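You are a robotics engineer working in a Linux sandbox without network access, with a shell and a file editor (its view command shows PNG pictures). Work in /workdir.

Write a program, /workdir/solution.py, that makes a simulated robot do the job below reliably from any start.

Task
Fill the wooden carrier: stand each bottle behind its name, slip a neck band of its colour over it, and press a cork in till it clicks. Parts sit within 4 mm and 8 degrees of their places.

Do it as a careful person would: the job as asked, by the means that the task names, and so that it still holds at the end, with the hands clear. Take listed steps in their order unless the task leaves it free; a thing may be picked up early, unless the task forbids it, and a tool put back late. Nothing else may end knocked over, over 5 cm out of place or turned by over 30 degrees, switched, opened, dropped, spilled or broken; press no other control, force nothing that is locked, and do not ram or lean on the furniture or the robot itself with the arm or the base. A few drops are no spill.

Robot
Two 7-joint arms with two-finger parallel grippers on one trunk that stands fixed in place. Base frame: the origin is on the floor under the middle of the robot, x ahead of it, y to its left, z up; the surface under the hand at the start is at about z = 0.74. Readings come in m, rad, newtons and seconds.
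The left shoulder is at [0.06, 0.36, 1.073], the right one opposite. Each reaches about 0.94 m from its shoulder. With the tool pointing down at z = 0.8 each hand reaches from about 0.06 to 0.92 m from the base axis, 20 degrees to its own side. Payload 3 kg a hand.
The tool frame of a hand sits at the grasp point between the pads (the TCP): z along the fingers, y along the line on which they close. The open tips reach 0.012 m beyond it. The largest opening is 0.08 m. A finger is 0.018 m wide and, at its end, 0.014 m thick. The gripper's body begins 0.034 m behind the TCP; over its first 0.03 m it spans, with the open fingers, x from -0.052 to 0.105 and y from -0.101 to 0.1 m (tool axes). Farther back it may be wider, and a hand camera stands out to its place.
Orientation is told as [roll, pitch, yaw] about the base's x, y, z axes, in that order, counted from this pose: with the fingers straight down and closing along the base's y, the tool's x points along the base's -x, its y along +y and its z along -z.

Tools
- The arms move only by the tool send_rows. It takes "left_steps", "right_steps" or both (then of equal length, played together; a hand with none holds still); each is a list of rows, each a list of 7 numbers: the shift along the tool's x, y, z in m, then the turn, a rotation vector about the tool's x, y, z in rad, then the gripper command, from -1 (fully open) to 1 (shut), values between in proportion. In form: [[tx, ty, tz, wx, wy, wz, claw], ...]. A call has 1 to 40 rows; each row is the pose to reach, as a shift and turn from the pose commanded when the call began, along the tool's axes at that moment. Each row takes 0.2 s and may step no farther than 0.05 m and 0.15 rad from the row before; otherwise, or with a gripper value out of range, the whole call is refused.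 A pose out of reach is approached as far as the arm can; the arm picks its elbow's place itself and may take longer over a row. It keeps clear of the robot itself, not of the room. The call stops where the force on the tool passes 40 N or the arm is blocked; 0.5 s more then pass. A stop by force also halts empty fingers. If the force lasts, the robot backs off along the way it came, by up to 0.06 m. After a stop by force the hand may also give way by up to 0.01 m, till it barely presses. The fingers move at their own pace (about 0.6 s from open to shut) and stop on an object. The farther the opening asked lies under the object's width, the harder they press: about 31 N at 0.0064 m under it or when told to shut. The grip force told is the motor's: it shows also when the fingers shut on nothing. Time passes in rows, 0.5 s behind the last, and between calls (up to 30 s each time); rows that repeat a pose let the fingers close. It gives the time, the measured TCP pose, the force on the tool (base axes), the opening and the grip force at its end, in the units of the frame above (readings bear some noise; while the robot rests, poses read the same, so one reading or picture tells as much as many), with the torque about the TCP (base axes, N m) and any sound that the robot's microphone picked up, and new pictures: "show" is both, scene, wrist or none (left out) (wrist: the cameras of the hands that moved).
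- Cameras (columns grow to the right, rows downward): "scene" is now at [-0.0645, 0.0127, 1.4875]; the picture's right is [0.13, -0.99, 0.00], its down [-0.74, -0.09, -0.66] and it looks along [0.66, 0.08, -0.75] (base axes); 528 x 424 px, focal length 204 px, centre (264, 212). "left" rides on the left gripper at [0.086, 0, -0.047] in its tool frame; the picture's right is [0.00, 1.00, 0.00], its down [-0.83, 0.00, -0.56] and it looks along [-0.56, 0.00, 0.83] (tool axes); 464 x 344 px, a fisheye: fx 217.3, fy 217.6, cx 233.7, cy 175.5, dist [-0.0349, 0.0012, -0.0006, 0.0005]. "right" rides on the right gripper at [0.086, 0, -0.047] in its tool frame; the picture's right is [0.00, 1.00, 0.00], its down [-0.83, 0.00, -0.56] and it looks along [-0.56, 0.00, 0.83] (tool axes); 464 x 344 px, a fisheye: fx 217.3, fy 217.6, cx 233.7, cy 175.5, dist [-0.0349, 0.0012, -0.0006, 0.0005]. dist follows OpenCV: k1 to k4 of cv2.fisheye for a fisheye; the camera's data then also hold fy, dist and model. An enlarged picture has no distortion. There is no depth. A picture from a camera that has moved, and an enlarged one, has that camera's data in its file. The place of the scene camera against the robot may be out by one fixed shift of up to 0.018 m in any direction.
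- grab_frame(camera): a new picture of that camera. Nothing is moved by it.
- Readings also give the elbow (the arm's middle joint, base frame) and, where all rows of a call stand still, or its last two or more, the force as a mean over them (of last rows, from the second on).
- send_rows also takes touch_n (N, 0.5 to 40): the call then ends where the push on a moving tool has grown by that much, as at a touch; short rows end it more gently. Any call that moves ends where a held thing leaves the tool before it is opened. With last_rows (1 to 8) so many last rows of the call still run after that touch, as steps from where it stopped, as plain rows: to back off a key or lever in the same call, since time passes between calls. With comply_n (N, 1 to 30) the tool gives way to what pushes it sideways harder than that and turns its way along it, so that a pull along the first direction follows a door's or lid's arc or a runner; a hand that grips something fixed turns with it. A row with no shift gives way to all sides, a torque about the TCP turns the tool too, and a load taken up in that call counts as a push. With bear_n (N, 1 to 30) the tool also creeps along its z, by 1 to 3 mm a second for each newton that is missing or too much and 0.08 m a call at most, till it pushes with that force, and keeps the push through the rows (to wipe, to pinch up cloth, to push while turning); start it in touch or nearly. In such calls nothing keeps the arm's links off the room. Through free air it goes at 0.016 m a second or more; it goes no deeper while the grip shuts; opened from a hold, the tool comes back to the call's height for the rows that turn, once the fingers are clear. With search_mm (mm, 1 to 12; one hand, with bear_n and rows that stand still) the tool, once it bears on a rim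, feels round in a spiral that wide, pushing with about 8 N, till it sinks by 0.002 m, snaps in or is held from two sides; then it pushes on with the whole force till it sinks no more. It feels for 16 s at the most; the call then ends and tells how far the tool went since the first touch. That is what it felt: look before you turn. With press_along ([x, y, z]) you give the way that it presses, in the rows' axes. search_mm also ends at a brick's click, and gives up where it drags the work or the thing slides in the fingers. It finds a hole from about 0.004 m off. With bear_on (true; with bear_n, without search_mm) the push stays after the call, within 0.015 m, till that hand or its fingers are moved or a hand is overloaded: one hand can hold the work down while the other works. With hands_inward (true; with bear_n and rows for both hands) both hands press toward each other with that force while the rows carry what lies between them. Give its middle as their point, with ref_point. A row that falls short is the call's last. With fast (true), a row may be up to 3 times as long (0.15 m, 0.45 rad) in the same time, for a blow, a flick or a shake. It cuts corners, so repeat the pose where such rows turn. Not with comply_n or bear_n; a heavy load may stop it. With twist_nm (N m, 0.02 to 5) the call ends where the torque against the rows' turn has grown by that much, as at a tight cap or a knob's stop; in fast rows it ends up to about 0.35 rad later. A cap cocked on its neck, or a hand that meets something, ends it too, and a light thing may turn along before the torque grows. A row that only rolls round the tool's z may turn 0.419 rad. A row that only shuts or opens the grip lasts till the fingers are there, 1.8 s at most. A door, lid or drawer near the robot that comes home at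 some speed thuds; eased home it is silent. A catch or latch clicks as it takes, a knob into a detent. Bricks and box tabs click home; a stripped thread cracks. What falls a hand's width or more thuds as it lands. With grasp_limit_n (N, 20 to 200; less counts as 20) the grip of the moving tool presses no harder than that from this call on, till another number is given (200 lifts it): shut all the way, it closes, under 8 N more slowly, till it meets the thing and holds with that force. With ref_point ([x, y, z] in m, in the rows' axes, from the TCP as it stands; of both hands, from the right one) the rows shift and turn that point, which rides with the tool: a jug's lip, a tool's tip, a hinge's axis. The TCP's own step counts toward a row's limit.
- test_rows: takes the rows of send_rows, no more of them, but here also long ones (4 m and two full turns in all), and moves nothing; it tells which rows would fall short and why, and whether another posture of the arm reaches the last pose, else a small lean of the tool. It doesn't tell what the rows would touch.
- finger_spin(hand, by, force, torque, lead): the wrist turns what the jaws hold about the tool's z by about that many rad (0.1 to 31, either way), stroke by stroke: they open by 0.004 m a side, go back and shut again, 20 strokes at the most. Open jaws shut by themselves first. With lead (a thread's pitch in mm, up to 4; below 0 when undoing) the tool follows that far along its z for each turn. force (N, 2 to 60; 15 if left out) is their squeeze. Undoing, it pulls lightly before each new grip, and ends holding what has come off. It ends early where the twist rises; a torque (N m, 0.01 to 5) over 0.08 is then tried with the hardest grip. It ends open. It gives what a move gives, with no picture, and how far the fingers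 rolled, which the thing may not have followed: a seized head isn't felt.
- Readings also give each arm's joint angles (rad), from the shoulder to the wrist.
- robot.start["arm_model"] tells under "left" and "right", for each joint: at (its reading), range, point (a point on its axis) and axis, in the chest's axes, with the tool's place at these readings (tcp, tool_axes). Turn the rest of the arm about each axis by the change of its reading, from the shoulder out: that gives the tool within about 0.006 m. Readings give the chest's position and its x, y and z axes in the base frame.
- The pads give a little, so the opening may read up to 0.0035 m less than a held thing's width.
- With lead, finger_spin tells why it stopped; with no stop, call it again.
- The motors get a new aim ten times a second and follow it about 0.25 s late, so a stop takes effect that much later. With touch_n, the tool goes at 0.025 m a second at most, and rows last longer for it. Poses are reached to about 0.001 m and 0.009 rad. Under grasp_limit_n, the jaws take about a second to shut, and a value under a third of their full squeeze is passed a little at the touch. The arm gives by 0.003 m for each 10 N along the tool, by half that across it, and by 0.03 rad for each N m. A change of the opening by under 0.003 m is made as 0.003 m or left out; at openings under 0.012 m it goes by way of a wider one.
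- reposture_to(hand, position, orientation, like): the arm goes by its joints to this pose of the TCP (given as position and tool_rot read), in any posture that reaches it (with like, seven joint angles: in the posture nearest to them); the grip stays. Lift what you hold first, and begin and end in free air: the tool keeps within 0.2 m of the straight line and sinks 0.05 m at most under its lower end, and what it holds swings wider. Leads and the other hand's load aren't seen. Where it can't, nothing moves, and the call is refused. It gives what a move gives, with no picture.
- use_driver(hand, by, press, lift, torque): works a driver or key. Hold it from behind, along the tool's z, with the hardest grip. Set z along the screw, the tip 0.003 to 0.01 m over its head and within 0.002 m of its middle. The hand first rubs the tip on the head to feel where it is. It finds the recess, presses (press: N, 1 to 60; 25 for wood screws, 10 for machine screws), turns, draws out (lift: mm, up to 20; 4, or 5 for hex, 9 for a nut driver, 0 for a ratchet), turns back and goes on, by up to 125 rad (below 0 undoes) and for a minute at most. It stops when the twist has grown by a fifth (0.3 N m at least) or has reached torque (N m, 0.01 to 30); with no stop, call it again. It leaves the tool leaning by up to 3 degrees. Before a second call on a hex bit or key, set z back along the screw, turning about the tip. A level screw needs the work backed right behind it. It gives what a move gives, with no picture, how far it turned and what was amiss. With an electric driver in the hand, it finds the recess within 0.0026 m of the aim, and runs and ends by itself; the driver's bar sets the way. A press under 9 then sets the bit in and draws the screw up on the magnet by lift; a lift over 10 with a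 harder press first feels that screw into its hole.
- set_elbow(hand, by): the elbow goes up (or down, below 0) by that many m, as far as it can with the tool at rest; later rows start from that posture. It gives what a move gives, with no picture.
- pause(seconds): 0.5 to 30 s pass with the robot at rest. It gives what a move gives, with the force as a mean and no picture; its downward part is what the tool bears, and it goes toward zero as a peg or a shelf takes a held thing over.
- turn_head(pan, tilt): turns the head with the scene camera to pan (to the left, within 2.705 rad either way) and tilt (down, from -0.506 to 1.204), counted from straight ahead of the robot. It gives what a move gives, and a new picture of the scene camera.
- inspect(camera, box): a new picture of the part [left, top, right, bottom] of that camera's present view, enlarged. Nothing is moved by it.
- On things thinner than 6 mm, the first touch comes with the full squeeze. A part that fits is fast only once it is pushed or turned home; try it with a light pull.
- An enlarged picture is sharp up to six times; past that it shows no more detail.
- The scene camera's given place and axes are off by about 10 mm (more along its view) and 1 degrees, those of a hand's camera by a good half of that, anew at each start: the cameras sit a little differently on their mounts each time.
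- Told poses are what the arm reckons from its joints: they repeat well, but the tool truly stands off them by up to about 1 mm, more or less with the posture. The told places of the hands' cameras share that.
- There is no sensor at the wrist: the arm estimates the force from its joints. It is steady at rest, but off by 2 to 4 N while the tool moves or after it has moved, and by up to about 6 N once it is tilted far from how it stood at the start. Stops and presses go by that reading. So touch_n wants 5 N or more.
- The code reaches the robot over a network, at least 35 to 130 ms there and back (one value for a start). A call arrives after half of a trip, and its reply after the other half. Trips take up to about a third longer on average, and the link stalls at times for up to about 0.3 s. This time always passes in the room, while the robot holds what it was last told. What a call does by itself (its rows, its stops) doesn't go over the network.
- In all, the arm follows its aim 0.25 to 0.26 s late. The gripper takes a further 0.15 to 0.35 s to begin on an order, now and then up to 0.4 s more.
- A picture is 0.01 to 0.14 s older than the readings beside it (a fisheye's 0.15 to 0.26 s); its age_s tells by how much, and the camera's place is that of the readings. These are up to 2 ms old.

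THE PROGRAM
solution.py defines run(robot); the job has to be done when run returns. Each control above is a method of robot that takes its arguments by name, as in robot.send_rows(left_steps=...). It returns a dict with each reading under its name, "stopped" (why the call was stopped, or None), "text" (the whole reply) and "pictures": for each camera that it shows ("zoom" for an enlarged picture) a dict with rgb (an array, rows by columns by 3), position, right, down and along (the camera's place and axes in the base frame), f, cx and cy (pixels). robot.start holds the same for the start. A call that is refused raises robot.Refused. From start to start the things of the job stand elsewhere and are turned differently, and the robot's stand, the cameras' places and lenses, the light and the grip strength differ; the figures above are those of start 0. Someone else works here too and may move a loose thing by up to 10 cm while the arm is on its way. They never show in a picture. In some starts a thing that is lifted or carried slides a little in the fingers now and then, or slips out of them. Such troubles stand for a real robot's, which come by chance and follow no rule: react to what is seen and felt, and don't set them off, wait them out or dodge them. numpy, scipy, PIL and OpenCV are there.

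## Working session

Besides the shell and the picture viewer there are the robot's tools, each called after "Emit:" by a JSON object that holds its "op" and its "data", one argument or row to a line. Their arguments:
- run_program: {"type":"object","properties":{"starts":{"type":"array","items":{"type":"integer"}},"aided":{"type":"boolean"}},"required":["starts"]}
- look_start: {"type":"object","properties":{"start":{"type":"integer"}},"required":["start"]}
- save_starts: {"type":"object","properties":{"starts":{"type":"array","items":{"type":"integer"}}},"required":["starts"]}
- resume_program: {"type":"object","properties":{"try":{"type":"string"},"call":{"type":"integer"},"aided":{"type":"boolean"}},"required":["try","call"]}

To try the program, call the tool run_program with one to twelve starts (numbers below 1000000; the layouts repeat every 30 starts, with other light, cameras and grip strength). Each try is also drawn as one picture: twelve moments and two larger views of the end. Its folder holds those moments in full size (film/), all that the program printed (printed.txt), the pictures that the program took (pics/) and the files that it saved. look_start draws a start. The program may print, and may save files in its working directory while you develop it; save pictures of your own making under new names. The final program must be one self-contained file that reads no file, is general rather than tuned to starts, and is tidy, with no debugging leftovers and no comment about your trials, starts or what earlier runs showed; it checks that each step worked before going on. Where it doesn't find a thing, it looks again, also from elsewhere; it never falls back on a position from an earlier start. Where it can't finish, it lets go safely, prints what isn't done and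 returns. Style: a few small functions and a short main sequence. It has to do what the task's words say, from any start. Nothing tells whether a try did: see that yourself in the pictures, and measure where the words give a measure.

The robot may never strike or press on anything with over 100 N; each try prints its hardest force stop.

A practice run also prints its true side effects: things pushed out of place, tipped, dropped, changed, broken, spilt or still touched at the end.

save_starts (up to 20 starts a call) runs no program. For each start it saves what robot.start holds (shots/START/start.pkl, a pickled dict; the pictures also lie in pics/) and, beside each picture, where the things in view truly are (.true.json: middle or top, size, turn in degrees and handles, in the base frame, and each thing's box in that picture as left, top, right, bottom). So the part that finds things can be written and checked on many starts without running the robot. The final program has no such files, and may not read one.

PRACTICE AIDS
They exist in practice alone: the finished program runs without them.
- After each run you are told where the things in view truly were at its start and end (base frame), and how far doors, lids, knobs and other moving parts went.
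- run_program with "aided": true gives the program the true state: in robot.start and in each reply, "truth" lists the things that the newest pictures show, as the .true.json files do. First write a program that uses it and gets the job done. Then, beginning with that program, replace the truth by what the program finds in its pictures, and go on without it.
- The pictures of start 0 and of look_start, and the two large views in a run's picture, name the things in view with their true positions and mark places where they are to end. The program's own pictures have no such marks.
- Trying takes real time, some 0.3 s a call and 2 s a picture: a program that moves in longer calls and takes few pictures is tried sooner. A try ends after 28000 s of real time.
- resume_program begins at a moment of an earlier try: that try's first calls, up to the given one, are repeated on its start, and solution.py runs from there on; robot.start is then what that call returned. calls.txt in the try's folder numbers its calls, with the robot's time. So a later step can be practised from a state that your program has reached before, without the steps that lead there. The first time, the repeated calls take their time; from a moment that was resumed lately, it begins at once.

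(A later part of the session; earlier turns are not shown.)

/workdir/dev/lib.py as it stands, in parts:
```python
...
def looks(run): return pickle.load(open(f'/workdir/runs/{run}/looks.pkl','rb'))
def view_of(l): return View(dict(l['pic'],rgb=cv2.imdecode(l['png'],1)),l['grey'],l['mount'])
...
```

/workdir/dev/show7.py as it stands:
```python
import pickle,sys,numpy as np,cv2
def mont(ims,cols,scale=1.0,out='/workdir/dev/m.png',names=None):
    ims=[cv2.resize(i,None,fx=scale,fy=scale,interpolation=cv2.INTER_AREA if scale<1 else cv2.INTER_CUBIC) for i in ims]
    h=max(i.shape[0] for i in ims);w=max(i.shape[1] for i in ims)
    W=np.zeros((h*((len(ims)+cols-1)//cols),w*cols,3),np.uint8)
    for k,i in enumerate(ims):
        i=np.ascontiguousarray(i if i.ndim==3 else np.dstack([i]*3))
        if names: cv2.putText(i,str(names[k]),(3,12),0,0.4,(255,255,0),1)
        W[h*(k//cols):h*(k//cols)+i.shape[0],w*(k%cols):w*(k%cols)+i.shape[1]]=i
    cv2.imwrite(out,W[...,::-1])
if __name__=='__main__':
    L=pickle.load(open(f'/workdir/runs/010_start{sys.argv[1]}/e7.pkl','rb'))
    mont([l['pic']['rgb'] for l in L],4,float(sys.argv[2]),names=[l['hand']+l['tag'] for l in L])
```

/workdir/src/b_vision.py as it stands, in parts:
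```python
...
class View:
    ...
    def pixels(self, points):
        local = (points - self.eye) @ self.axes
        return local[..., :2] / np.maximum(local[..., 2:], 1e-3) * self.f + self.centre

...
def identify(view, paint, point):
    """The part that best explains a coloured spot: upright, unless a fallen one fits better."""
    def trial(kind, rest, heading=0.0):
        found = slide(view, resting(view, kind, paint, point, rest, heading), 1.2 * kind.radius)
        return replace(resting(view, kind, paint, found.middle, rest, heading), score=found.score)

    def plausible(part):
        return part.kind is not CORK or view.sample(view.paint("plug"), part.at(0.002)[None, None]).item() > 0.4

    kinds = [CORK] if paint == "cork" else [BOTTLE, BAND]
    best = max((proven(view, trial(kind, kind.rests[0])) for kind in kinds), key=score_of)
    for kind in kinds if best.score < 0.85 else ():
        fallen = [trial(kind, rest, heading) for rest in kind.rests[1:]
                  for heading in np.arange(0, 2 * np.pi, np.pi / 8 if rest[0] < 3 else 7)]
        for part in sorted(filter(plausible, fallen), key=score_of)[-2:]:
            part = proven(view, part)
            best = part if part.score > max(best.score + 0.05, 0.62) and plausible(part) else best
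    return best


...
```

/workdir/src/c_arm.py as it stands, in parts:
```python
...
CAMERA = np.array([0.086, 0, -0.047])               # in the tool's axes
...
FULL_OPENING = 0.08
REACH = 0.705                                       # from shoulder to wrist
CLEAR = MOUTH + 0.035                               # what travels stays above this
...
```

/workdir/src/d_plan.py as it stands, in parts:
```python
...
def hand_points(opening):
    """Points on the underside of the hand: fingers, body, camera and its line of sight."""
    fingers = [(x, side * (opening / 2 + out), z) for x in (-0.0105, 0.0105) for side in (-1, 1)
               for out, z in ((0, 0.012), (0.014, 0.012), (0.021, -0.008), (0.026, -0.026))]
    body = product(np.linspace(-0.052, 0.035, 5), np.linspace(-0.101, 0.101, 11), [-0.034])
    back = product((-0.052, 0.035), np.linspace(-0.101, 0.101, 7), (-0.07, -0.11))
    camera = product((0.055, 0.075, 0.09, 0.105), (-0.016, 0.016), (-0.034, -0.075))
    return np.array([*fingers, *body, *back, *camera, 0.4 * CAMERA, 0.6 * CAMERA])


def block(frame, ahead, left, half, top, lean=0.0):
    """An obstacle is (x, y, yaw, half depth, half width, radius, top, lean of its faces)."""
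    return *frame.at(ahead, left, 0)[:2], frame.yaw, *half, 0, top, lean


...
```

```bash
cd /workdir; cat src/e_job.py; cat dev/hook.py dev/lib.py dev/build.sh
```

```text
# ---------------------------------------------------------------- the bench as it is known

OVERVIEWS = ((0.7, 0.1), (0.6, -0.1), (0.6, 0.3), (0.8, -0.2), (0.8, 0.3))
TILES = ((0.08, 0.02), (0.08, 0.24), (-0.2, 0.24), (-0.2, 0.02),                # from the carrier
         (0.08, -0.18), (0.05, -0.4), (-0.2, -0.4), (-0.2, -0.18))


class Bench:
    """The arms and all that has been seen."""

    def __init__(self, robot):
        self.arms, self.busy = [Arm(robot, "left"), Arm(robot, "right")], None
        self.carrier = self.rack = self.card = None
        self.names = {}         # paint of each column's name plate
        self.loose = []         # parts on the table
        self.home = set()       # (kind, slot) of the parts that are in place

    def use(self, arm):
        """Gives this arm the bench to itself."""
        for other in self.arms:
            if other is not arm and self.busy in (None, other):
                other.park()
        self.busy = arm
        return arm

    def seated(self, kind, slot):
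        paint = "cork" if kind is CORK else self.names[slot[1]]
        return Part(kind, paint, slot_point(self.carrier, slot, kind.seat), UP)

    def obstacles(self, without=None, home=None):
        """Everything in the hand's way, but for one part or what stands in one slot."""
        found = [block(self.carrier, 0, 0, CARRIER_HALF, DECK)]
        found += [block(self.carrier, 0, left, (CARRIER_HALF[0], 0.006), DECK + 0.009) for left in (-0.112, 0.112)]
        found += [block(self.rack, 0, 0, RACK_HALF, RACK_TOP)] if self.rack else []
        found += [block(self.card, 0.1, 0, (0.1, CARD_HALF), TABLE + 0.27, lean=0.57)] if self.card else []
        parts = [part for part in self.loose if part is not without]
        parts += [self.seated(kind, slot) for kind, slot in home or self.home if slot != without]
        return found + [column for part in parts for column in columns(part)]

    def on_open_table(self, point):
        behind_card = self.card and np.all(np.abs(self.card.local(point) - [0.3, 0, 0])[:2] < (0.3, CARD_HALF + 0.03))
        return not behind_card and np.any(np.abs(self.carrier.local(point))[:2] > CARRIER_HALF)

    def note(self, view):
        """Adds the parts in a picture to the loose ones, and returns them."""
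        stacks = [circles(slot_point(self.carrier, slot, FLOOR), UP, ((24, 36), (24, 80), (18, 136)))[0]
                  for kind, slot in self.home if kind is BOTTLE]
        seen = find_parts(view, stacks, self.on_open_table)
        self.loose = distinct(self.loose + seen)
        return seen

    def free_spot(self, near):
        """A place on the table, close to near, with room around it and in reach of both hands."""
        spots = np.array([(x, y, TABLE) for x in np.arange(0.36, 0.6, 0.01) for y in np.arange(-0.25, 0.26, 0.01)])
        room = np.minimum(clearance(spots, self.obstacles()), 0.09)
        return spots[np.argmax(room - 0.05 * np.linalg.norm(spots - near, axis=1))]


def distinct(parts):
    """Of several sightings of one part, the best."""
    kept = []
    for part in sorted(parts, key=score_of, reverse=True):
        if not any(np.hypot(*(part.middle - other.middle)[:2]) < 0.7 * (part.kind.radius + other.kind.radius)
                   + 0.01 * (part.score < SURE) for other in kept):
            kept.append(part)
    return kept


def find_carrier(bench, arm):
    """Looks from above, at the carrier's last place first."""
    last = [(bench.carrier.x, bench.carrier.y)] if bench.carrier else []
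    for x, y in last + list(OVERVIEWS):
        view = arm.visit(np.array([x, y, DECK]), 0.45, 0.27)
        carrier, score = locate([view], "wood", DECK, carrier_stencil, 0.16)
        if score > (0.3 if bench.home else 0.55):
            bench.carrier = carrier
            return
    raise Setback("the carrier is not to be seen")


def calibrate_camera(bench, arm):
    """Calibrates the arm's camera on three views of the carrier, and returns these."""
    for swing in (0.9, 0.7, 1.1):
        find_carrier(bench, arm)
        views = [arm.visit(bench.carrier.at(0, 0, DECK), 0.27, 0.125, twist, tilt)
                 for twist, tilt in ((swing, 0), (0, 0.3), (-swing, 0))]
        mount, carrier, score = calibrate(views, bench.carrier)
        if score > 0.7:
            arm.mount, bench.carrier = mount, carrier
            return views
    raise Setback(f"the {arm.side} camera could not be calibrated")


def read_names(carrier, views):
    """The paint of each column: that of the frame around its name on the carrier's front."""
    def amount(column, paint):
        wall = np.array([[carrier.at(-0.075, column * HOLE_PITCH + left, z) for left in np.linspace(-0.03, 0.03, 40)]
                         for z in np.linspace(TABLE + 0.01, DECK - 0.003, 20)])
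        return sum(view.sample(view.paint(paint), wall).mean() for view in views)

    amounts = {(column, paint): amount(column, paint) for column in (-1, 0, 1) for paint in COLOURS}
    order = max(permutations(COLOURS), key=lambda paints: sum(amounts[pair] for pair in zip((-1, 0, 1), paints)))
    return dict(zip((-1, 0, 1), order))


def tile_points(bench, spread=1.0):
    return [np.array([bench.carrier.x + x * spread, bench.carrier.y + y * spread, TABLE + 0.01]) for x, y in TILES]


def survey(bench):
    """Calibrates both cameras and finds the carrier, its names, the rack, the card and the parts."""
    fronts, views = [], []
    for index, arm in enumerate(bench.arms):
        fronts += calibrate_camera(bench, bench.use(arm))
        views += [arm.visit(point, 0.45, 0.215) for point in tile_points(bench)[4 * index:4 * index + 4]]
    bench.names = read_names(bench.carrier, fronts)
    rack, score = locate(views, "rack", RACK_TOP, rack_stencil, 0.12)
    bench.rack = rack if score > 0.3 else None
    card, score = locate(views, "white", TABLE, card_stencil, 0.23)
    bench.card = card if score > 0.3 else None
    for view in views:
        bench.note(view)


def known(bench, like):
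    """The loose parts that match the given one: those seen clearly, if there are any."""
    parts = [part for part in bench.loose if part.kind is like.kind and part.paint == like.paint]
    return [part for part in parts if part.score > SURE] or parts


def search(bench, like):
    """Looks the table over until such a part shows, each round from other sides and farther out."""
    for spread, twist in ((1.0, 0.5), (1.3, -0.5), (1.6, 0.0)):
        here = bench.busy.pose[0]
        for point in sorted(tile_points(bench, spread), key=lambda point: np.linalg.norm(point - here)):
            arm = min(bench.arms, key=lambda arm: np.linalg.norm(point - arm.shoulder) - 0.1 * (arm is bench.busy))
            bench.note(bench.use(arm).visit(point, 0.45, 0.215, twist))
            if any(part.score > SURE for part in known(bench, like)):
                return


# ---------------------------------------------------------------- handling

@dataclass
class Plan:
    cost: float
    arm: Arm = None
    part: Part = None
    pose: tuple = None      # of the grasp
    direct: bool = False    # else the part is first stood on a free spot and taken anew


def best_plan(bench, parts, slot, home=None):
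    """The easiest way to take one of the parts to the slot or, failing that, to a free spot."""
    best, at_slot = Plan(np.inf), bench.obstacles(without=slot)
    spot = bench.free_spot(parts[0].foot)
    for tilt, part, arm in product(TILTS, parts, bench.arms):
        base = 3 * abs(tilt) + 0.7 * (arm is not bench.busy)
        around = bench.obstacles(without=part, home=home)
        for cost, pose in way_to_take(arm, part, tilt, around) if base < best.cost else ():
            if base + cost < best.cost:
                held = in_tool(part, pose)
                options = [(5 + way_to_put(arm, held, spot, around)[0], False)]
                if slot and part.axis[2] > 0.9 and abs(tilt) < 0.45:
                    options += [(way_to_put(arm, held, bench.seated(part.kind, slot).foot, at_slot)[0], True)]
                more, direct = min(options)
                if base + cost + more < best.cost:
                    best = Plan(base + cost + more, arm, part, pose, direct)
    return best


def confirm(bench, plan, slot):
    """Looks at the part and its surroundings, since they may have been moved, and plans anew."""
    arm, part = bench.use(plan.arm), plan.part
    arm.opening = part.kind.opening
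    view = arm.visit(part.middle, 0.3, 0.14, arm.twist(*plan.pose), -0.08)
    bench.loose.remove(part)
    seen = [other for other in bench.note(view) if other.kind is part.kind and other.paint == part.paint
            and np.linalg.norm(other.middle - part.middle) < 0.02 and other in bench.loose]
    if not seen:
        raise Setback(f"the {part.kind.name} is not where it was")
    return feasible(best_plan(bench, seen, slot))


def feasible(plan):
    if plan.arm is None:
        raise Setback("no hand can get at the part")
    return plan


def take(bench, plan):
    """Grasps the part and returns it in the tool's axes."""
    arm, part, (position, rotation) = bench.use(plan.arm), plan.part, plan.pose
    arm.opening = part.kind.opening
    arm.travel((position + 0.04 * UP, rotation))
    seen = identify(arm.look(part.middle, 2.5 * part.kind.radius), part.paint, part.middle)
    shift = (seen.middle - part.middle) * [1, 1, 0]
    if seen.kind is not part.kind or seen.score < 0.45 or np.linalg.norm(shift) > 0.008 or seen.axis @ part.axis < 0.9:
        raise Setback(f"the {part.kind.name} is not where it was")
    if arm.move((position + shift + 0.03 * UP, rotation), (position + shift, rotation), step=0.005, touch=7):
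        raise Setback(f"the hand touched something on its way to the {part.kind.name}")
    bench.loose.remove(part)
    held = in_tool(seen, arm.pose)
    held.foot[1], held.axis[1] = 0, 0
    arm.set_fingers(0)
    arm.held = held
    check_grip(arm)
    return held


def check_grip(arm):
    if abs(arm.width - arm.held.kind.width) > 0.004:
        raise Setback(f"the {arm.held.kind.name} is not in the fingers")


def measure_held(arm):
    """Finds how the part sits in the fingers now."""
    check_grip(arm)
    held, pose = arm.held, arm.pose
    view = arm.look(in_base(held, pose).middle, 2.2 * held.kind.radius)
    view.eye, view.axes = (view.eye - pose[0]) @ pose[1], pose[1].T @ view.axes
    fit = refine(view, held, IN_HAND, held.kind.grip)
    if fit.score < 0.7:
        fits = [fit]
        for angle in np.radians([0, 8, -8, 16, -16, 30, -30, 45, -45]):
            axis = turn([0, angle, 0]) @ held.axis
            guess = slide(view, replace(held, foot=held.at(held.kind.grip) - held.kind.grip * axis, axis=axis), 0.012)
            fits.append(refine(view, guess, SLIPPED, held.kind.grip))
        fit = max(fits, key=score_of)
    if fit.score > 0.4:
        arm.held = fit


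def measure_slot(bench, arm, slot):
    """Finds the carrier anew by its holes and the bottles in them, and returns the slot's middle."""
    view = arm.look(slot_point(bench.carrier, slot, DECK + 0.015), 0.1)
    carrier, score = track_carrier(view, bench)
    if score < 0.3:
        find_carrier(bench, arm)
        raise Setback("the carrier is not where it was")
    bench.carrier = carrier
    bottle = bench.seated(BOTTLE, slot)
    if (BOTTLE, slot) in bench.home:
        fit = refine(view, bottle, IN_HOLE)
        bottle = fit if fit.score > 0.5 else bottle
    return bottle.foot


def track_carrier(view, bench):
    first = carrier = bench.carrier
    for reach in (0.005, 0.003, 0.0015, 0.001):
        found = []
        for slot in SLOTS:
            if (BOTTLE, slot) in bench.home:
                found.append(part_edges(view, replace(bench.seated(BOTTLE, slot), foot=slot_point(carrier, slot, FLOOR)), reach))
            else:
                found.append(hole_edges(view, slot_point(carrier, slot, DECK), reach))
        points, normals, gaps, strength = map(np.concatenate, zip(*found))
        slopes, drift = carrier_slopes(carrier, points, normals), np.subtract(astuple(carrier), astuple(first))
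        change = robust_step(slopes, gaps, strength, reach, (0.003, 0.003, 0.01), drift)
        carrier = Frame(*change + astuple(carrier))
    shown = view.sees(points, 6)
    return carrier, support((gaps - slopes @ change)[shown], strength[shown])


def holding_at(arm, point, z, rotation=None):
    """The pose that has the held part upright, its foot over the point at height z."""
    rotation = upright(arm.held, arm.pose[1] if rotation is None else rotation)
    return np.r_[point[:2], z] - rotation @ arm.held.foot, rotation


def carry(arm, foot, z, obstacles):
    """Brings the held part to height z over the place where its foot is to be."""
    cost, pose = way_to_put(arm, arm.held, foot, obstacles)
    if cost == np.inf:
        raise Setback(f"there is no room to put the {arm.held.kind.name} down as it is held")
    arm.travel(holding_at(arm, foot, z, pose[1]), hanging=np.linalg.norm(arm.held.foot) + 0.005)


def lower(arm, point, start, end, force=7):
    """Lowers the held part's foot between two heights until it touches; returns where it got."""
    arm.move(holding_at(arm, point, start), holding_at(arm, point, end), step=0.005, touch=force)
    check_grip(arm)
    return in_base(arm.held, arm.pose).foot[2]


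def let_go(arm):
    arm.set_fingers(arm.held.kind.opening)
    arm.held = None
    arm.rise(arm.pose[0][2] + 0.04, settle=3)


def set_down(bench, arm):
    """Stands the held part on a free spot of the table."""
    spot = bench.free_spot(arm.pose[0])
    carry(arm, spot, TABLE + 0.04, bench.obstacles())
    measure_held(arm)
    lower(arm, spot, TABLE + 0.03, TABLE - 0.006)
    bench.loose.append(replace(arm.held, foot=spot, axis=UP, score=0.6))
    let_go(arm)


def line_up(bench, arm, slot):
    """Measures the held part and its slot until the one hangs straight over the other."""
    hover = arm.held.kind.entry + 0.018
    for _ in range(3):
        target = measure_slot(bench, arm, slot)
        measure_held(arm)
        part = in_base(arm.held, arm.pose)
        if np.hypot(*(part.foot - target)[:2]) < 0.002 and np.hypot(*part.axis[:2]) < 0.035:
            break
        arm.move(holding_at(arm, target, hover), step=0.01, settle=3)
    return target


def insert(bench, arm, slot):
    """Brings the held part home. Where it catches on the rim, it is lifted and aimed again."""
    kind = arm.held.kind
    carry(arm, bench.seated(kind, slot).foot, kind.entry + 0.018, bench.obstacles(without=slot))
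    for nudge in ((0, 0), (0, 0), (1.5, 0), (-1.5, 0), (0, 1.5), (0, -1.5)):
        target = line_up(bench, arm, slot) + arm.pose[1] @ [*nudge, 0] / 1000
        if lower(arm, target, kind.entry + 0.005, kind.seat - 0.003) < kind.entry - 0.008:
            break
        arm.move(holding_at(arm, target, kind.entry + 0.018), step=0.01, settle=3)
    else:
        raise Setback(f"the {kind.name} does not go into its place")
    clicked = kind is not CORK or press(arm, (20, 24))
    let_go(arm)
    bench.home.add((kind, slot))
    if not clicked:
        press_again(arm, target)
    if not is_home(bench, arm, kind, slot):
        print("NOT VERIFIED", kind.name, slot)


def press(arm, forces):
    """Pushes straight down with each force in turn until a click is heard."""
    for force in forces:
        if "snap" in str(arm.reading.get("heard")):
            break
        position, rotation = arm.pose
        arm.move((position - 0.012 * UP, rotation), step=0.002, touch=force)
    return "snap" in str(arm.reading.get("heard"))


def press_again(arm, target):
    """Presses on the cork's head with the shut fingertips."""
    arm.set_fingers(0)
    rotation = arm.pose[1]
    top = np.r_[target[:2], CORK.seat + 0.028] - 0.012 * rotation[:, 2]
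    arm.move((top + 0.012 * UP, rotation), (top - 0.003 * UP, rotation), step=0.005, touch=7)
    clicked = press(arm, (25, 32))
    arm.rise(arm.pose[0][2] + 0.03)
    arm.set_fingers(CORK.opening)
    return clicked


def is_home(bench, arm, kind, slot):
    part = bench.seated(kind, slot)
    fit = refine(arm.look(part.middle, 0.045), part, IN_HOLE)
    return fit.score > 0.5


def recover(bench):
    """After a setback: puts down what is held, and gets the hand clear."""
    arm = bench.busy
    if arm.held and abs(arm.width - arm.held.kind.width) < 0.004:
        set_down(bench, arm)
    else:
        arm.held, arm.opening = None, max(arm.opening, BAND.opening)
        arm.set_fingers(arm.opening)
    arm.rise(CLEAR + 0.02)


def bring(bench, kind, slot):
    """Gets one part from the table to its place, with a fresh look after every setback."""
    like = bench.seated(kind, slot)
    for _ in range(8):
        try:
            if not known(bench, like):
                search(bench, like)
            if not known(bench, like):
                return
            plan = confirm(bench, feasible(best_plan(bench, known(bench, like), slot)), slot)
            take(bench, plan)
            if plan.direct:
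                return insert(bench, plan.arm, slot)
            set_down(bench, plan.arm)
        except Setback as setback:
            print(f"{kind.name}: {setback}")
            recover(bench)


def clear_cramped_corks(bench):
    """Moves to a free spot each cork that the hand could not get at once the bottles are in."""
    full = set(product((BOTTLE, BAND, CORK), SLOTS))
    for cork in [part for part in bench.loose if part.kind is CORK and part.score > SURE]:
        if best_plan(bench, [cork], None, full).cost > best_plan(bench, [cork], None).cost + 1.5:
            try:
                take(bench, confirm(bench, feasible(best_plan(bench, [cork], None)), None))
                set_down(bench, bench.busy)
            except Setback as setback:
                print(f"cork: {setback}")
                recover(bench)


def run(robot):
    bench = Bench(robot)
    survey(bench)
    clear_cramped_corks(bench)
    for kind, slot in product((BOTTLE, BAND, CORK), SLOTS):
        if kind is BOTTLE or (BOTTLE, slot) in bench.home:
            bring(bench, kind, slot)
    bench.busy.park()
    print("home", len(bench.home))


# ======== dev hook
import pickle as _pk, sys as _sys, time as _time, traceback as _tb
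_F=open('log.txt','w'); _LOOKS=[]; _T=[0.0]; _B=[None]; _N=[0]
def _log(*a): print('%6.1f'%_T[0],*a,file=_F,flush=True)
def _mm(v): return np.round(np.asarray(v,float)*1e3,1).tolist()
def _pp(p): return 'None' if p is None else '%s/%s foot%s ax%s s%.2f'%(p.kind.name,p.paint,_mm(p.foot),np.round(np.degrees(p.axis[:2]),1).tolist()+[round(float(p.axis[2]),1)],p.score)
def _ser(p): return None if p is None else (p.kind.name,p.paint,p.foot.copy(),p.axis.copy(),p.score)
def _state():
    b=_B[0]; f=lambda x:x and astuple(x)
    return dict(carrier=f(b.carrier),rack=f(b.rack),card=f(b.card),names=dict(b.names),loose=[_ser(p) for p in b.loose],home=[(k.name,s) for k,s in b.home])
def _wrap(owner,name,after=None,before=None):
    fn=owner[name] if isinstance(owner,dict) else getattr(owner,name)
    def w(*a,**k):
        if before: before(*a,**k)
        r=fn(*a,**k)
        if after: after(r,*a,**k)
        return r
    owner.__setitem__(name,w) if isinstance(owner,dict) else setattr(owner,name,w)
def _who():
    return [f.name for f in _tb.extract_stack() if f.name not in('w','<lambda>','_who','<listcomp>') and not f.name.startswith('_')][::-1]
def _sent(r,arm,rows,**k):
    d=arm.reading; _T[0]=d['time_s']; _N[0]+=1; p,R=arm.pose
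    extra=[l[:110] for l in d['text'].split('\n') if not l.startswith(('left_','right_','chest','head ','time','stops so','truth','stopped in row')) and l.strip()]
    st=d['stopped'] or ''
    _log(' #%d'%_N[0],arm.side[0],[w for w in _who() if w not in('move','send','travel')][0],len(rows),_mm(p),'tw%.0f tl%.0f'%(np.degrees(arm.twist(p,R)),np.degrees(np.arcsin(-R[2,0]))),'F',d[arm.side+'_ft_force'],'w',arm.width,'TOUCH' if 'as much as was asked' in st else st[:150],*extra)
def _looked(v,arm,point,radius):
    _N[0]+=1
    _LOOKS.append(dict(n=_N[0],who=_who()[:3],side=arm.side,pic={k:x for k,x in v.picture.items() if k!='rgb'},png=cv2.imencode('.png',v.picture['rgb'])[1],grey=arm.grey,mount=arm.mount.copy(),pose=arm.pose,point=point,held=_ser(arm.held),state=_state()))
    _log(' #%d'%_N[0],'look',len(_LOOKS)-1,_who()[:2])
_G=globals()
_wrap(Arm,'send',_sent); _wrap(Arm,'look',_looked)
_wrap(Bench,'__init__',lambda r,b,robot:_B.__setitem__(0,b))
_wrap(_G,'calibrate',lambda r,*a:_log('calib',_mm(r[0]),_mm(astuple(r[1])),round(r[2],2)))
_wrap(_G,'locate',lambda r,*a:_log('locate',a[1],_mm(astuple(r[0])),round(r[1],2)))
_wrap(_G,'survey',lambda r,b:(_log('names',b.names),[_log('  ',_pp(p)) for p in b.loose],_pk.dump(_state(),open('survey.pkl','wb'))))
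_wrap(_G,'best_plan',lambda r,b,parts,slot,*a:_log('plan',slot,'cost %.2f'%r.cost,r.arm and r.arm.side,_pp(r.part),r.arm and 'tw%.0f tl%.0f'%(np.degrees(r.arm.twist(*r.pose)),np.degrees(np.arcsin(-r.pose[1][2,0]))),r.direct))
_wrap(_G,'identify',lambda r,*a:'take' in _who()[:1] and _log('seen',_pp(r)))
_wrap(_G,'refine',lambda r,v,p,*a:_who()[0] in('measure_held','measure_slot','is_home') and _log('refine',_who()[0],_pp(r),'d',_mm(r.foot-p.foot)))
_wrap(_G,'track_carrier',lambda r,v,b:_log('track',_mm(np.subtract(astuple(r[0]),astuple(b.carrier))),round(r[1],2)))
_wrap(_G,'lower',lambda r,arm,pt,*a,**k:_log('LOWERED',arm.held.kind.name,'over seat',_mm(r-arm.held.kind.seat),'off',_mm((in_base(arm.held,arm.pose).foot-pt)[:2])))
_wrap(_G,'bring',before=lambda b,k,s:_log('=== BRING',k.name,s))
_wrap(Setback,'__init__',before=lambda s,*a:_log('SETBACK',*a))
_run=run
def run(robot):
    t0=_time.process_time()
    try: _run(robot)
    except BaseException:
        _log(_tb.format_exc()); raise
    finally:
        _pk.dump(_LOOKS,open('looks.pkl','wb')); _log('END cpu',round(_time.process_time()-t0,1))
import sys,pickle,time,glob
sys.path.insert(0,'/workdir/dev')
from show7 import mont
for _f in sorted(glob.glob('/workdir/src/[a-e]_*.py')): exec(compile(open(_f).read(),_f,'exec'))
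np.set_printoptions(suppress=True,linewidth=200,precision=4)
def draw(view,part,im,col=(0,255,255),text=True):
    pts=part_edges(view,part,0.001)[0]
    for u in view.pixels(pts): cv2.circle(im,tuple(np.round(u).astype(int).tolist()),0,col,-1)
    if text: cv2.putText(im,'%s%.2f'%(part.kind.name[:2],part.score),tuple(view.pixels(part.middle).astype(int).tolist()),0,.4,(255,255,255))
import json,os,re
KINDS={k.name:k for k in (BOTTLE,BAND,CORK)}
def part_of(t): return None if t is None else Part(KINDS[t[0]],*t[1:])
class FakeRobot: start=pickle.load(open('/workdir/shots/0/start.pkl','rb'))
def bench_of(st):
    b=Bench(FakeRobot); f=lambda x:x and Frame(*x)
    b.carrier,b.rack,b.card=f(st['carrier']),f(st['rack']),f(st['card']); b.names=st['names']; b.loose=[part_of(t) for t in st['loose']]; b.home={(KINDS[k],s) for k,s in st['home']}
    b.busy=b.arms[0]; return b
def looks(run): return pickle.load(open(f'/workdir/runs/{run}/looks.pkl','rb'))
def view_of(l): return View(dict(l['pic'],rgb=cv2.imdecode(l['png'],1)),l['grey'],l['mount'])
def pp(p): return 'None' if p is None else '%s/%s %s ax%s s%.2f'%(p.kind.name,p.paint,(p.foot*1e3).round(1).tolist(),np.degrees(p.axis[:2]).round(1).tolist(),p.score)
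#!/bin/bash
cd /workdir; cat src/[a-e]_*.py > solution.py
[ "$1" = final ] || cat dev/hook.py >> solution.py
[ -n "$2" ] && cat $2 >> solution.py
python3 -m py_compile solution.py && wc -l solution.py
```

```bash
cd /workdir; cat dev/e8.py; cat runs/012_start10/log.txt | cut -c1-220 | tail -40; ls runs/012_start10; cat dev/show7.py dev/p2.py
```

```text
def _run(robot):
    bench=Bench(robot); L,R=bench.arms
    calibrate_camera(bench,bench.use(L))
    P=np.array([0.5,-0.1,1.05]); rec=[]
    rot=attitude(-np.pi/2,np.radians(56))
    L.move((np.array([0.5,0.3,1.15]),attitude(0,0)))
    L.move((P+[0,0.33,0.034]-rot@CAMERA,rot),settle=3)
    R.opening=0.045
    for yaw in (0,np.pi/4,np.pi/2,np.pi):
        R.move((P,attitude(yaw,0)),settle=3)
        v=L.look(P+[0,0,0.04],0.135); rec.append((R.pose,))
    R.move((P,attitude(np.pi/2,np.radians(75))),settle=3)
    v=L.look(P+[0,-0.03,0.0],0.135); rec.append((R.pose,))
    _pk.dump(rec,open('rec.pkl','wb'))
    R.move((P+[0,-0.2,0],attitude(0,0)))
    L.move((np.array([0.4,0.45,1.1]),attitude(0,0)))
    S=np.array([0.52,-0.40,0])
    def probe(rot,name):
        pts=hand_points(0.045)@rot.T; z=TABLE-pts[:,2].min()
        R.move((S+[0,0,0.95],R.pose[1]),(S+[0,0,0.95],rot),(S+[0,0,z+0.012],rot),settle=1)
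        hit=R.move((S+[0,0,z-0.03],rot),step=0.004,touch=7)
        p,Q=R.pose; print(name,hit,'TCP over table',_mm(p[2]-TABLE),'model',_mm(z-TABLE),'dir',np.round(Q.T@-UP,3),R.reading['right_ft_force'],R.reading['right_wrist_torque'])
    probe(attitude(0,0),'down')
    for t in (25,35,50): probe(attitude(0,np.radians(t)),'cam%d'%t)
    for t in (35,45,55,65): probe(attitude(np.pi*0.9,np.radians(-t)),'back%d'%t)
    for t in (25,35): probe(attitude(np.pi/2,0)@turn([np.radians(t),0,0]),'side%d'%t)
    R.rise(0.95)
  18.4  #8 l visit 17 [654.1, 251.1, 962.4] tw-56 tl0 F [-0.9, 1.5, 0.2] w 0.0799  left joints allow a turn about the tool's z of: [3.316, -3.142]
  18.4  #9 look 3 ['visit', 'calibrate_camera']
  18.4 calib [-0.6, 4.4, -6.1, -6.8, 5.9, 0.5] [690.5, 191.2, 50.4] 0.99
  21.1  #10 l run 9 [499.9, 299.6, 1150.1] tw8 tl-0 F [0.7, 0.8, 0.7] w 0.0799  left joints allow a turn about the tool's z of: [3.84, -2.094]
  26.2  #11 l run 23 [500.5, 143.2, 1129.2] tw-64 tl56 F [0.3, -0.2, 0.7] w 0.0799  left joints allow a turn about the tool's z of: [1.745, -4.014]
  29.4  #12 r run 13 [501.0, -99.8, 1050.5] tw-31 tl-0 F [-0.1, 0.5, -1.3] w 0.045  right joints allow a turn about the tool's z of: [1.571, -4.189]
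  29.4  #13 look 4 ['run', '<module>']
  32.0  #14 r run 10 [499.9, -100.3, 1050.5] tw14 tl-0 F [-0.1, 0.0, 1.4] w 0.045  right joints allow a turn about the tool's z of: [2.269, -3.316]
  32.0  #15 look 5 ['run', '<module>']
  34.6  #16 r run 10 [500.3, -100.4, 1049.2] tw59 tl0 F [0.9, 0.5, -0.8] w 0.045  right joints allow a turn about the tool's z of: [3.142, -2.618]
  34.6  #17 look 6 ['run', '<module>']
  38.5  #18 r run 16 [499.6, -100.0, 1050.6] tw149 tl-0 F [1.2, 2.1, -1.2] w 0.045  right joints allow a turn about the tool's z of: [4.712, -1.047]
  38.5  #19 look 7 ['run', '<module>']
  44.3  #20 r run 26 [499.8, -99.4, 1049.8] tw59 tl75 F [-4.8, -0.2, -2.1] w 0.045  right joints allow a turn about the tool's z of: [4.363, -1.222]
  44.3  #21 look 8 ['run', '<module>']
  49.5  #22 r run 23 [500.2, -300.3, 1049.9] tw-8 tl0 F [0.5, 2.5, 1.4] w 0.045  right joints allow a turn about the tool's z of: [2.618, -3.665]
  54.1  #23 l run 20 [399.9, 450.1, 1100.9] tw-15 tl0 F [-0.2, 0.3, 0.6] w 0.0799  left joints allow a turn about the tool's z of: [4.363, -3.316]
  57.3  #24 r probe 13 [519.4, -401.0, 764.4] tw5 tl-0 F [0.3, 0.7, -0.7] w 0.045  right joints allow a turn about the tool's z of: [2.967, -4.363]
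  58.9  #25 r probe 11 [519.7, -400.6, 752.1] tw5 tl-0 F [1.8, 2.2, -0.6] w 0.045 TOUCH right joints allow a turn about the tool's z of: [2.967, -4.363]
  62.9  #26 r probe 17 [519.6, -400.4, 766.8] tw5 tl25 F [-0.1, -0.6, 1.3] w 0.045  right joints allow a turn about the tool's z of: [2.967, -4.189]
  64.6  #27 r probe 11 [520.5, -399.2, 754.6] tw5 tl25 F [1.3, -0.5, 2.1] w 0.0452 TOUCH right joints allow a turn about the tool's z of: [2.793, -4.189]
  68.6  #28 r probe 15 [519.9, -400.1, 784.6] tw5 tl35 F [2.6, -3.4, 2.5] w 0.045  right joints allow a turn about the tool's z of: [4.887, -2.443]
  71.1  #29 r probe 11 [519.6, -400.5, 754.8] tw5 tl35 F [0.3, 0.0, 1.3] w 0.045 TOUCH right joints allow a turn about the tool's z of: [4.887, -2.443]
  76.0  #30 r probe 15 [520.0, -399.8, 810.4] tw5 tl50 F [0.5, -3.2, 3.2] w 0.045  right joints allow a turn about the tool's z of: [4.538, -2.269]
  78.0  #31 r probe 11 [520.5, -400.1, 788.4] tw5 tl50 F [-0.2, -1.8, 1.4] w 0.045  right hand out of reach, approached as far as the arm can: row 7 (row 7: joint 5 at its end (1 is at the shoul right joints allow a turn
  78.0 SETBACK the right arm was stopped on its way
  78.0 Traceback (most recent call last):
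  File "solution.py", line 1103, in run
    try: _run(robot)
         ~~~~^^^^^^^
  File "solution.py", line 1131, in _run
    for t in (25,35,50): probe(attitude(0,np.radians(t)),'cam%d'%t)
                         ~~~~~^^^^^^^^^^^^^^^^^^^^^^^^^^^^^^^^^^^^^
  File "solution.py", line 1128, in probe
    hit=R.move((S+[0,0,z-0.03],rot),step=0.004,touch=7)
  File "solution.py", line 512, in move
    raise Setback(f"the {self.side} arm was stopped on its way")
<run_path>.Setback: the right arm was stopped on its way

  78.0 END cpu 0.8
calls.txt
film
film.png
log.txt
looks.pkl
pics
printed.txt
rec.pkl
solution.py
import pickle,sys,numpy as np,cv2
def mont(ims,cols,scale=1.0,out='/workdir/dev/m.png',names=None):
    ims=[cv2.resize(i,None,fx=scale,fy=scale,interpolation=cv2.INTER_AREA if scale<1 else cv2.INTER_CUBIC) for i in ims]
    h=max(i.shape[0] for i in ims);w=max(i.shape[1] for i in ims)
    W=np.zeros((h*((len(ims)+cols-1)//cols),w*cols,3),np.uint8)
    for k,i in enumerate(ims):
        i=np.ascontiguousarray(i if i.ndim==3 else np.dstack([i]*3))
        if names: cv2.putText(i,str(names[k]),(3,12),0,0.4,(255,255,0),1)
        W[h*(k//cols):h*(k//cols)+i.shape[0],w*(k%cols):w*(k%cols)+i.shape[1]]=i
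    cv2.imwrite(out,W[...,::-1])
if __name__=='__main__':
    L=pickle.load(open(f'/workdir/runs/010_start{sys.argv[1]}/e7.pkl','rb'))
    mont([l['pic']['rgb'] for l in L],4,float(sys.argv[2]),names=[l['hand']+l['tag'] for l in L])
from lib import *
S=pickle.load(open('/workdir/dev/layouts.pkl','rb'))
def d(p): return 'X' if p.arm is None else '%s%d/%d:%.1f%s'%(p.arm.side[0],np.degrees(p.arm.twist(*p.pose)),round(np.degrees(np.arcsin(-p.pose[1][2,0]))),p.cost,'' if p.direct else 'R')
full=set(product((BOTTLE,BAND,CORK),SLOTS))
for s in map(int,sys.argv[1:]):
    b=bench_of(S[s]); t0=time.time(); out=[]
    for c in [p for p in b.loose if p.kind is CORK]:
        a,f=best_plan(b,[c],None),best_plan(b,[c],None,full)
        if f.cost>7.5:
            out.append('[%s card%.0f now %s full %s]'%((b.carrier.local(c.foot)[:2]*1e3).round(),-b.card.local(c.foot)[0]*1e3,d(a),d(f)))
        if f.cost>a.cost+1.5: b.loose.remove(c); b.loose.append(replace(c,foot=b.free_spot(c.foot),axis=UP))
    print(s,*out); out=[]
    for kind,slot in product((BOTTLE,BAND,CORK),SLOTS):
        K=known(b,b.seated(kind,slot))
        if not K: out.append('none'); continue
        p=best_plan(b,K,slot); out.append(d(p))
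        if p.arm:
            b.busy=p.arm; b.loose.remove(p.part)
            if not p.direct: q=best_plan(b,[replace(p.part,foot=b.free_spot(p.part.foot),axis=UP)],slot); out[-1]+='>'+d(q)
        b.home.add((kind,slot))
    print('   ',*[o for o in out if 'R' in o or 'X' in o or o=='none' or float(o.split(':')[1])>2.5],round(time.time()-t0))
```

```bash
cd /workdir/dev; cat > h1.py <<'E'
from lib import *
L=looks('012_start10'); rec=pickle.load(open('/workdir/runs/012_start10/rec.pkl','rb'))
ims=[]
for l,(pose,) in zip(L[4:9],rec):
    v=view_of(l); im=cv2.imdecode(l['png'],1).copy(); im=cv2.resize(im,None,fx=1.5,fy=1.5,interpolation=cv2.INTER_CUBIC)
    pts=pose[0]+hand_points(0.045)@pose[1].T
    for u in v.pixels(pts): cv2.circle(im,tuple(np.round(u*1.5+0.25).astype(int).tolist()),1,(255,0,0),-1)
    ims.append(im); print(im.shape)
mont([ims[i] for i in (0,2,3,4)],2,1.0)
E
python3 h1.py
```

```text
(696, 696, 3)
(696, 696, 3)
(696, 696, 3)
(696, 696, 3)
(696, 696, 3)
```

View /workdir/dev/m.png

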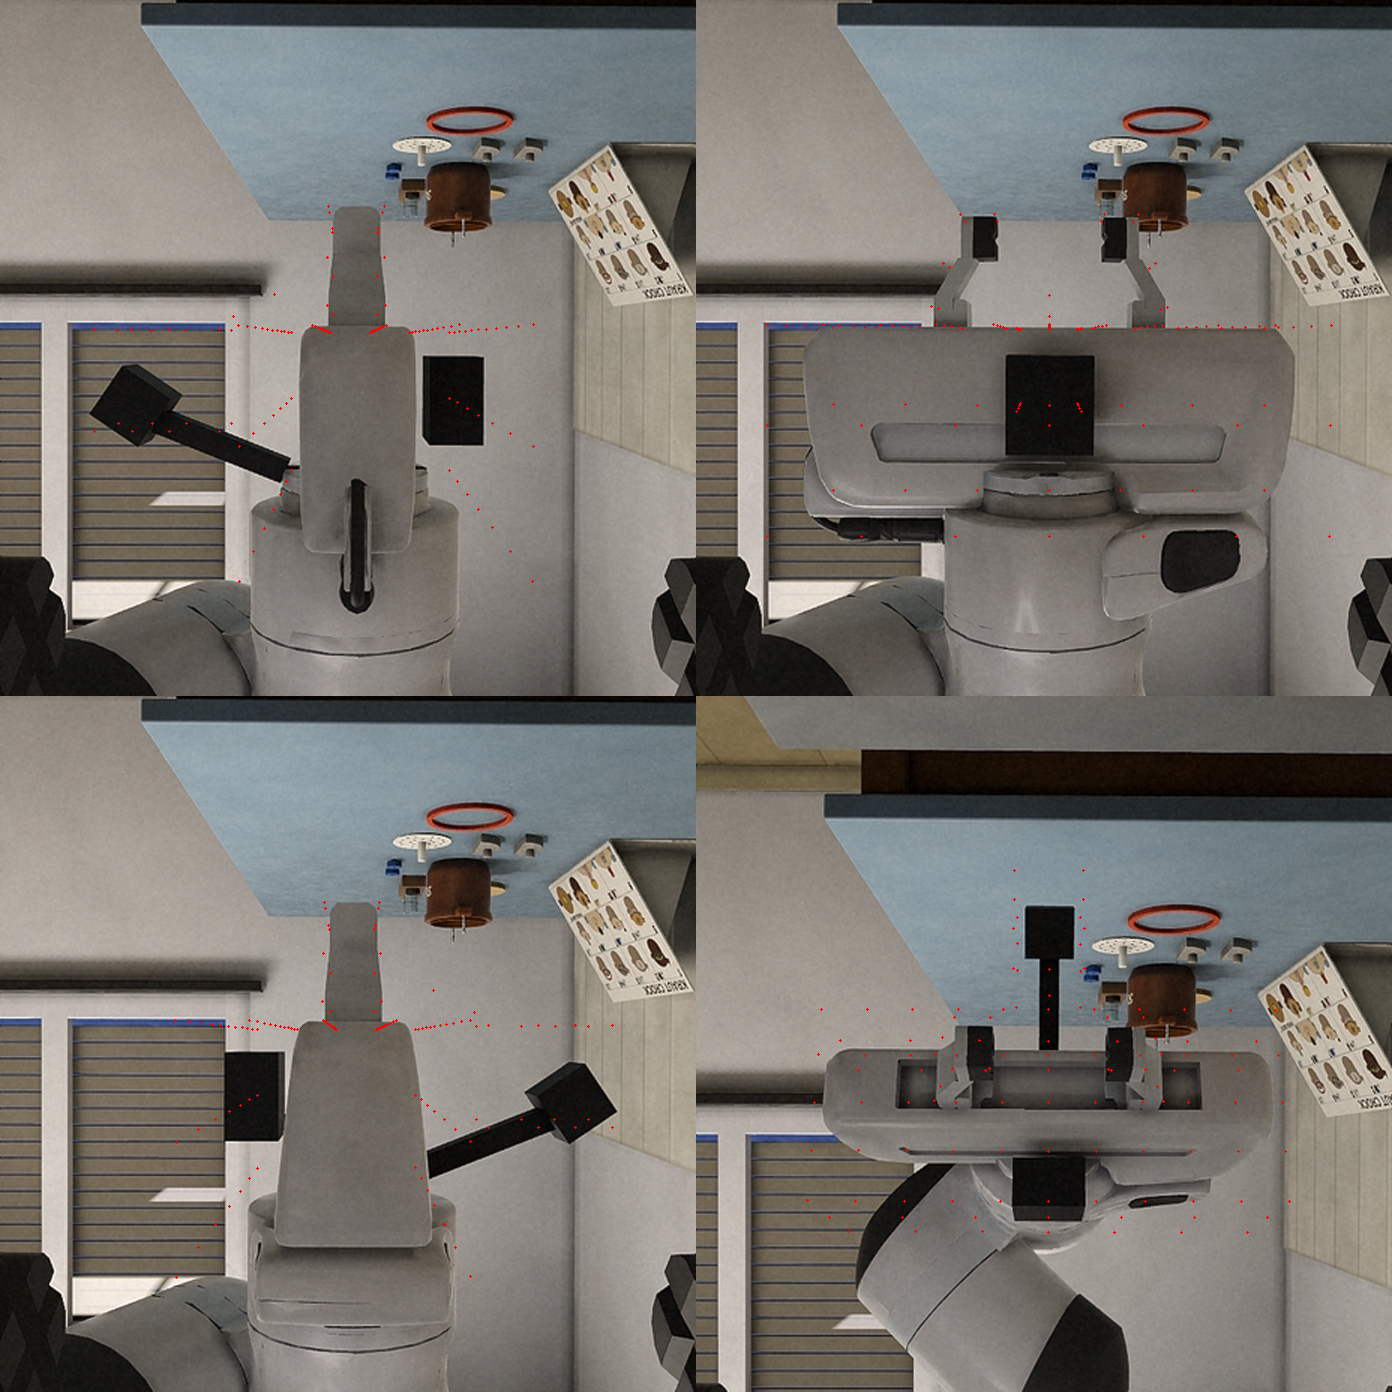

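```bash
cd /workdir; python3 - <<'E'
import re
p='src/d_plan.py'; s=open(p).read()
a=s.index('    body = product('); b=s.index('def block(')
s=s[:a]+'''    palm = [(side * x, y, z) for x, z in ((0.019, -0.034), (0.028, -0.07), (0.044, -0.11)) for side in (-1, 1)
            for y in np.linspace(-0.101, 0.101, 13)]
    fittings = [(x, y, z) for y in (-0.016, 0.016) for x, z in
                ((-0.052, -0.045), (-0.052, -0.08), (0.05, -0.075), (0.069, -0.06), (0.089, -0.047), (0.107, -0.066))]
    return np.array([*fingers, *palm, *fittings, 0.4 * CAMERA, 0.6 * CAMERA])


'''+s[b:]
open(p,'w').write(s)
p='src/b_vision.py'; s=open(p).read()
s=s.replace("for kind in kinds if best.score < 0.85 else ():","for kind in kinds if best.score < 0.75 else ():")
s=s.replace("part.score > max(best.score + 0.05, 0.62)","part.score > max(best.score + 0.1, 0.62)")
open(p,'w').write(s)
p='src/e_job.py'; s=open(p).read()
s=s.replace("""    for part in sorted(parts, key=score_of, reverse=True):
        if not any""","""    for part in sorted(parts, key=lambda part: -part.score - 0.15 * (part.axis[2] > 0.9)):
        if not any""")
open(p,'w').write(s)
E
cat dev/p1.py; nproc; cd dev; time python3 p1.py 2>&1 | tail -30
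```

```text
from lib import *
S={}
def ser(b): return dict(carrier=astuple(b.carrier),rack=astuple(b.rack),card=astuple(b.card),names=b.names,home=[],loose=[(p.kind.name,p.paint,p.foot,p.axis,p.score) for p in b.loose])
t0=time.time()
for f in glob.glob('/workdir/runs/011_start*'):
    b=bench_of(pickle.load(open(f+'/survey.pkl','rb'))); b.loose=[]; L=looks(f.split('/')[-1])
    for l in L[4:8]+L[12:]: b.note(view_of(l))
    S[int(re.findall(r'start(\d+)',f)[0])]=ser(b)
print(time.time()-t0)
for s in (1,2,5,7,8,11,13,14):
    L=pickle.load(open(f'/workdir/runs/010_start{s}/e7.pkl','rb'))
    G,M,c,r,k,T=pickle.load(open(f'/workdir/dev/cal{s}.pkl','rb'))
    b=bench_of(dict(carrier=c,rack=r,card=k,names={-1:'green',0:'yellow',1:'red'},loose=[],home=[]))
    for l in L:
        if l['tag']=='tile': b.note(View(l['pic'],G[l['hand']],M[l['hand']]))
    S[s]=ser(b)
pickle.dump(S,open('/workdir/dev/layouts.pkl','wb'))
for s in sorted(S):
    b=bench_of(S[s])
    print(s,[int(sum(p.kind is k and p.score>SURE for p in b.loose)) for k in KINDS.values()],'min',[float(round(min(p.score for p in b.loose if p.kind is k and p.score>SURE),2)) for k in KINDS.values()],'odd',[pp(p) for p in b.loose if p.score<=SURE or p.axis[2]<.9])
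2
39.31124019622803
0 [6, 6, 5] min [0.68, 0.89, 0.9] odd []
1 [6, 6, 6] min [0.67, 0.9, 0.82] odd []
2 [6, 6, 6] min [0.63, 0.88, 0.83] odd []
3 [6, 6, 6] min [0.72, 0.77, 0.86] odd []
4 [6, 6, 6] min [0.76, 0.84, 0.76] odd []
5 [6, 6, 6] min [0.58, 0.9, 0.8] odd []
6 [6, 6, 6] min [0.72, 0.87, 0.85] odd []
7 [6, 6, 6] min [0.68, 0.89, 0.82] odd []
8 [6, 6, 6] min [0.67, 0.89, 0.81] odd []
9 [6, 6, 6] min [0.67, 0.91, 0.71] odd ['cork/cork [589.2, -187.2, 746.6] ax[-52.0, -5.3] s0.96']
10 [6, 6, 6] min [0.72, 0.78, 0.82] odd []
11 [6, 6, 6] min [0.7, 0.83, 0.8] odd ['cork/cork [738.9, -180.2, 746.6] ax[-4.3, -52.1] s0.96']
12 [6, 6, 6] min [0.72, 0.81, 0.84] odd []
13 [6, 6, 6] min [0.63, 0.89, 0.85] odd []
14 [6, 6, 6] min [0.67, 0.87, 0.82] odd []
15 [6, 6, 6] min [0.72, 0.89, 0.87] odd []
16 [6, 6, 6] min [0.78, 0.89, 0.83] odd []
17 [6, 6, 6] min [0.71, 0.79, 0.82] odd []
18 [6, 6, 6] min [0.71, 0.85, 0.77] odd []
19 [6, 6, 6] min [0.73, 0.82, 0.83] odd []
real	1m5.223s
user	1m4.781s
sys	0m0.465s
```

```bash
cd /workdir/dev; sed -i 's/^REACH = 0.705 /REACH = 0.709 /' ../src/c_arm.py; (python3 p2.py 0 1 2 3 4 5 6 7 8 9 > o1.txt &  python3 p2.py 10 11 12 13 14 15 16 17 18 19 > o2.txt; wait); cat o1.txt o2.txt
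```

```text
0 [[ 130. -172.] card46 now r167/-33:9.2R full X]
    none 2
1
    3
2
    3
3
    3
4 [[137.  59.] card64 now l-18/0:6.1R full l-146/-12:8.2R] [[133. -85.] card74 now l-166/-12:7.7R full l-166/-12:7.7R]
    l-173/-12:2.7 3
5 [[ 138. -183.] card-1 now r-3/24:7.9R full r-3/24:7.9R]
    5
6 [[ 135. -166.] card63 now r125/-24:7.8R full r125/-24:7.8R] [[ 128. -106.] card75 now r16/18:8.9R full r136/-18:10.1R]
    r136/-18:4.9 4
7 [[ 135. -194.] card99 now r-7/24:8.1R full r-7/24:8.1R] [[123. -29.] card118 now X full X]
    X 3
8 [[147.   5.] card92 now X full X] [[ 146. -134.] card80 now r173/-42:12.5R full X]
    X 3
9
    l53/18:7.1R>l-1/0:0.1 4
10
    4
11 [[137. -68.] card74 now X full X] [[ 108. -185.] card94 now r44/33:8.2R full r44/33:8.2R]
    r21/24:3.5 l-161/-18:5.1 r72/18:7.5R>r2/18:1.0 3
12 [[ 149. -112.] card54 now r-2/12:7.0R full r155/-12:7.5R]
    3
13 [[ 147. -120.] card60 now X full X]
    X 5
14 [[ 227. -256.] card15 now r0/33:8.2R full r0/33:8.2R]
    r0/33:8.2R>r0/18:1.0 4
15
    3
16 [[ 194. -224.] card48 now r0/33:8.0R full r0/33:8.0R]
    l-162/-24:2.9 r0/33:8.0R>r-3/6:0.4 4
17
    3
18
    4
19 [[142. -87.] card58 now r182/-12:8.5R full r174/-12:9.0R]
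    r174/-12:3.3 4
```

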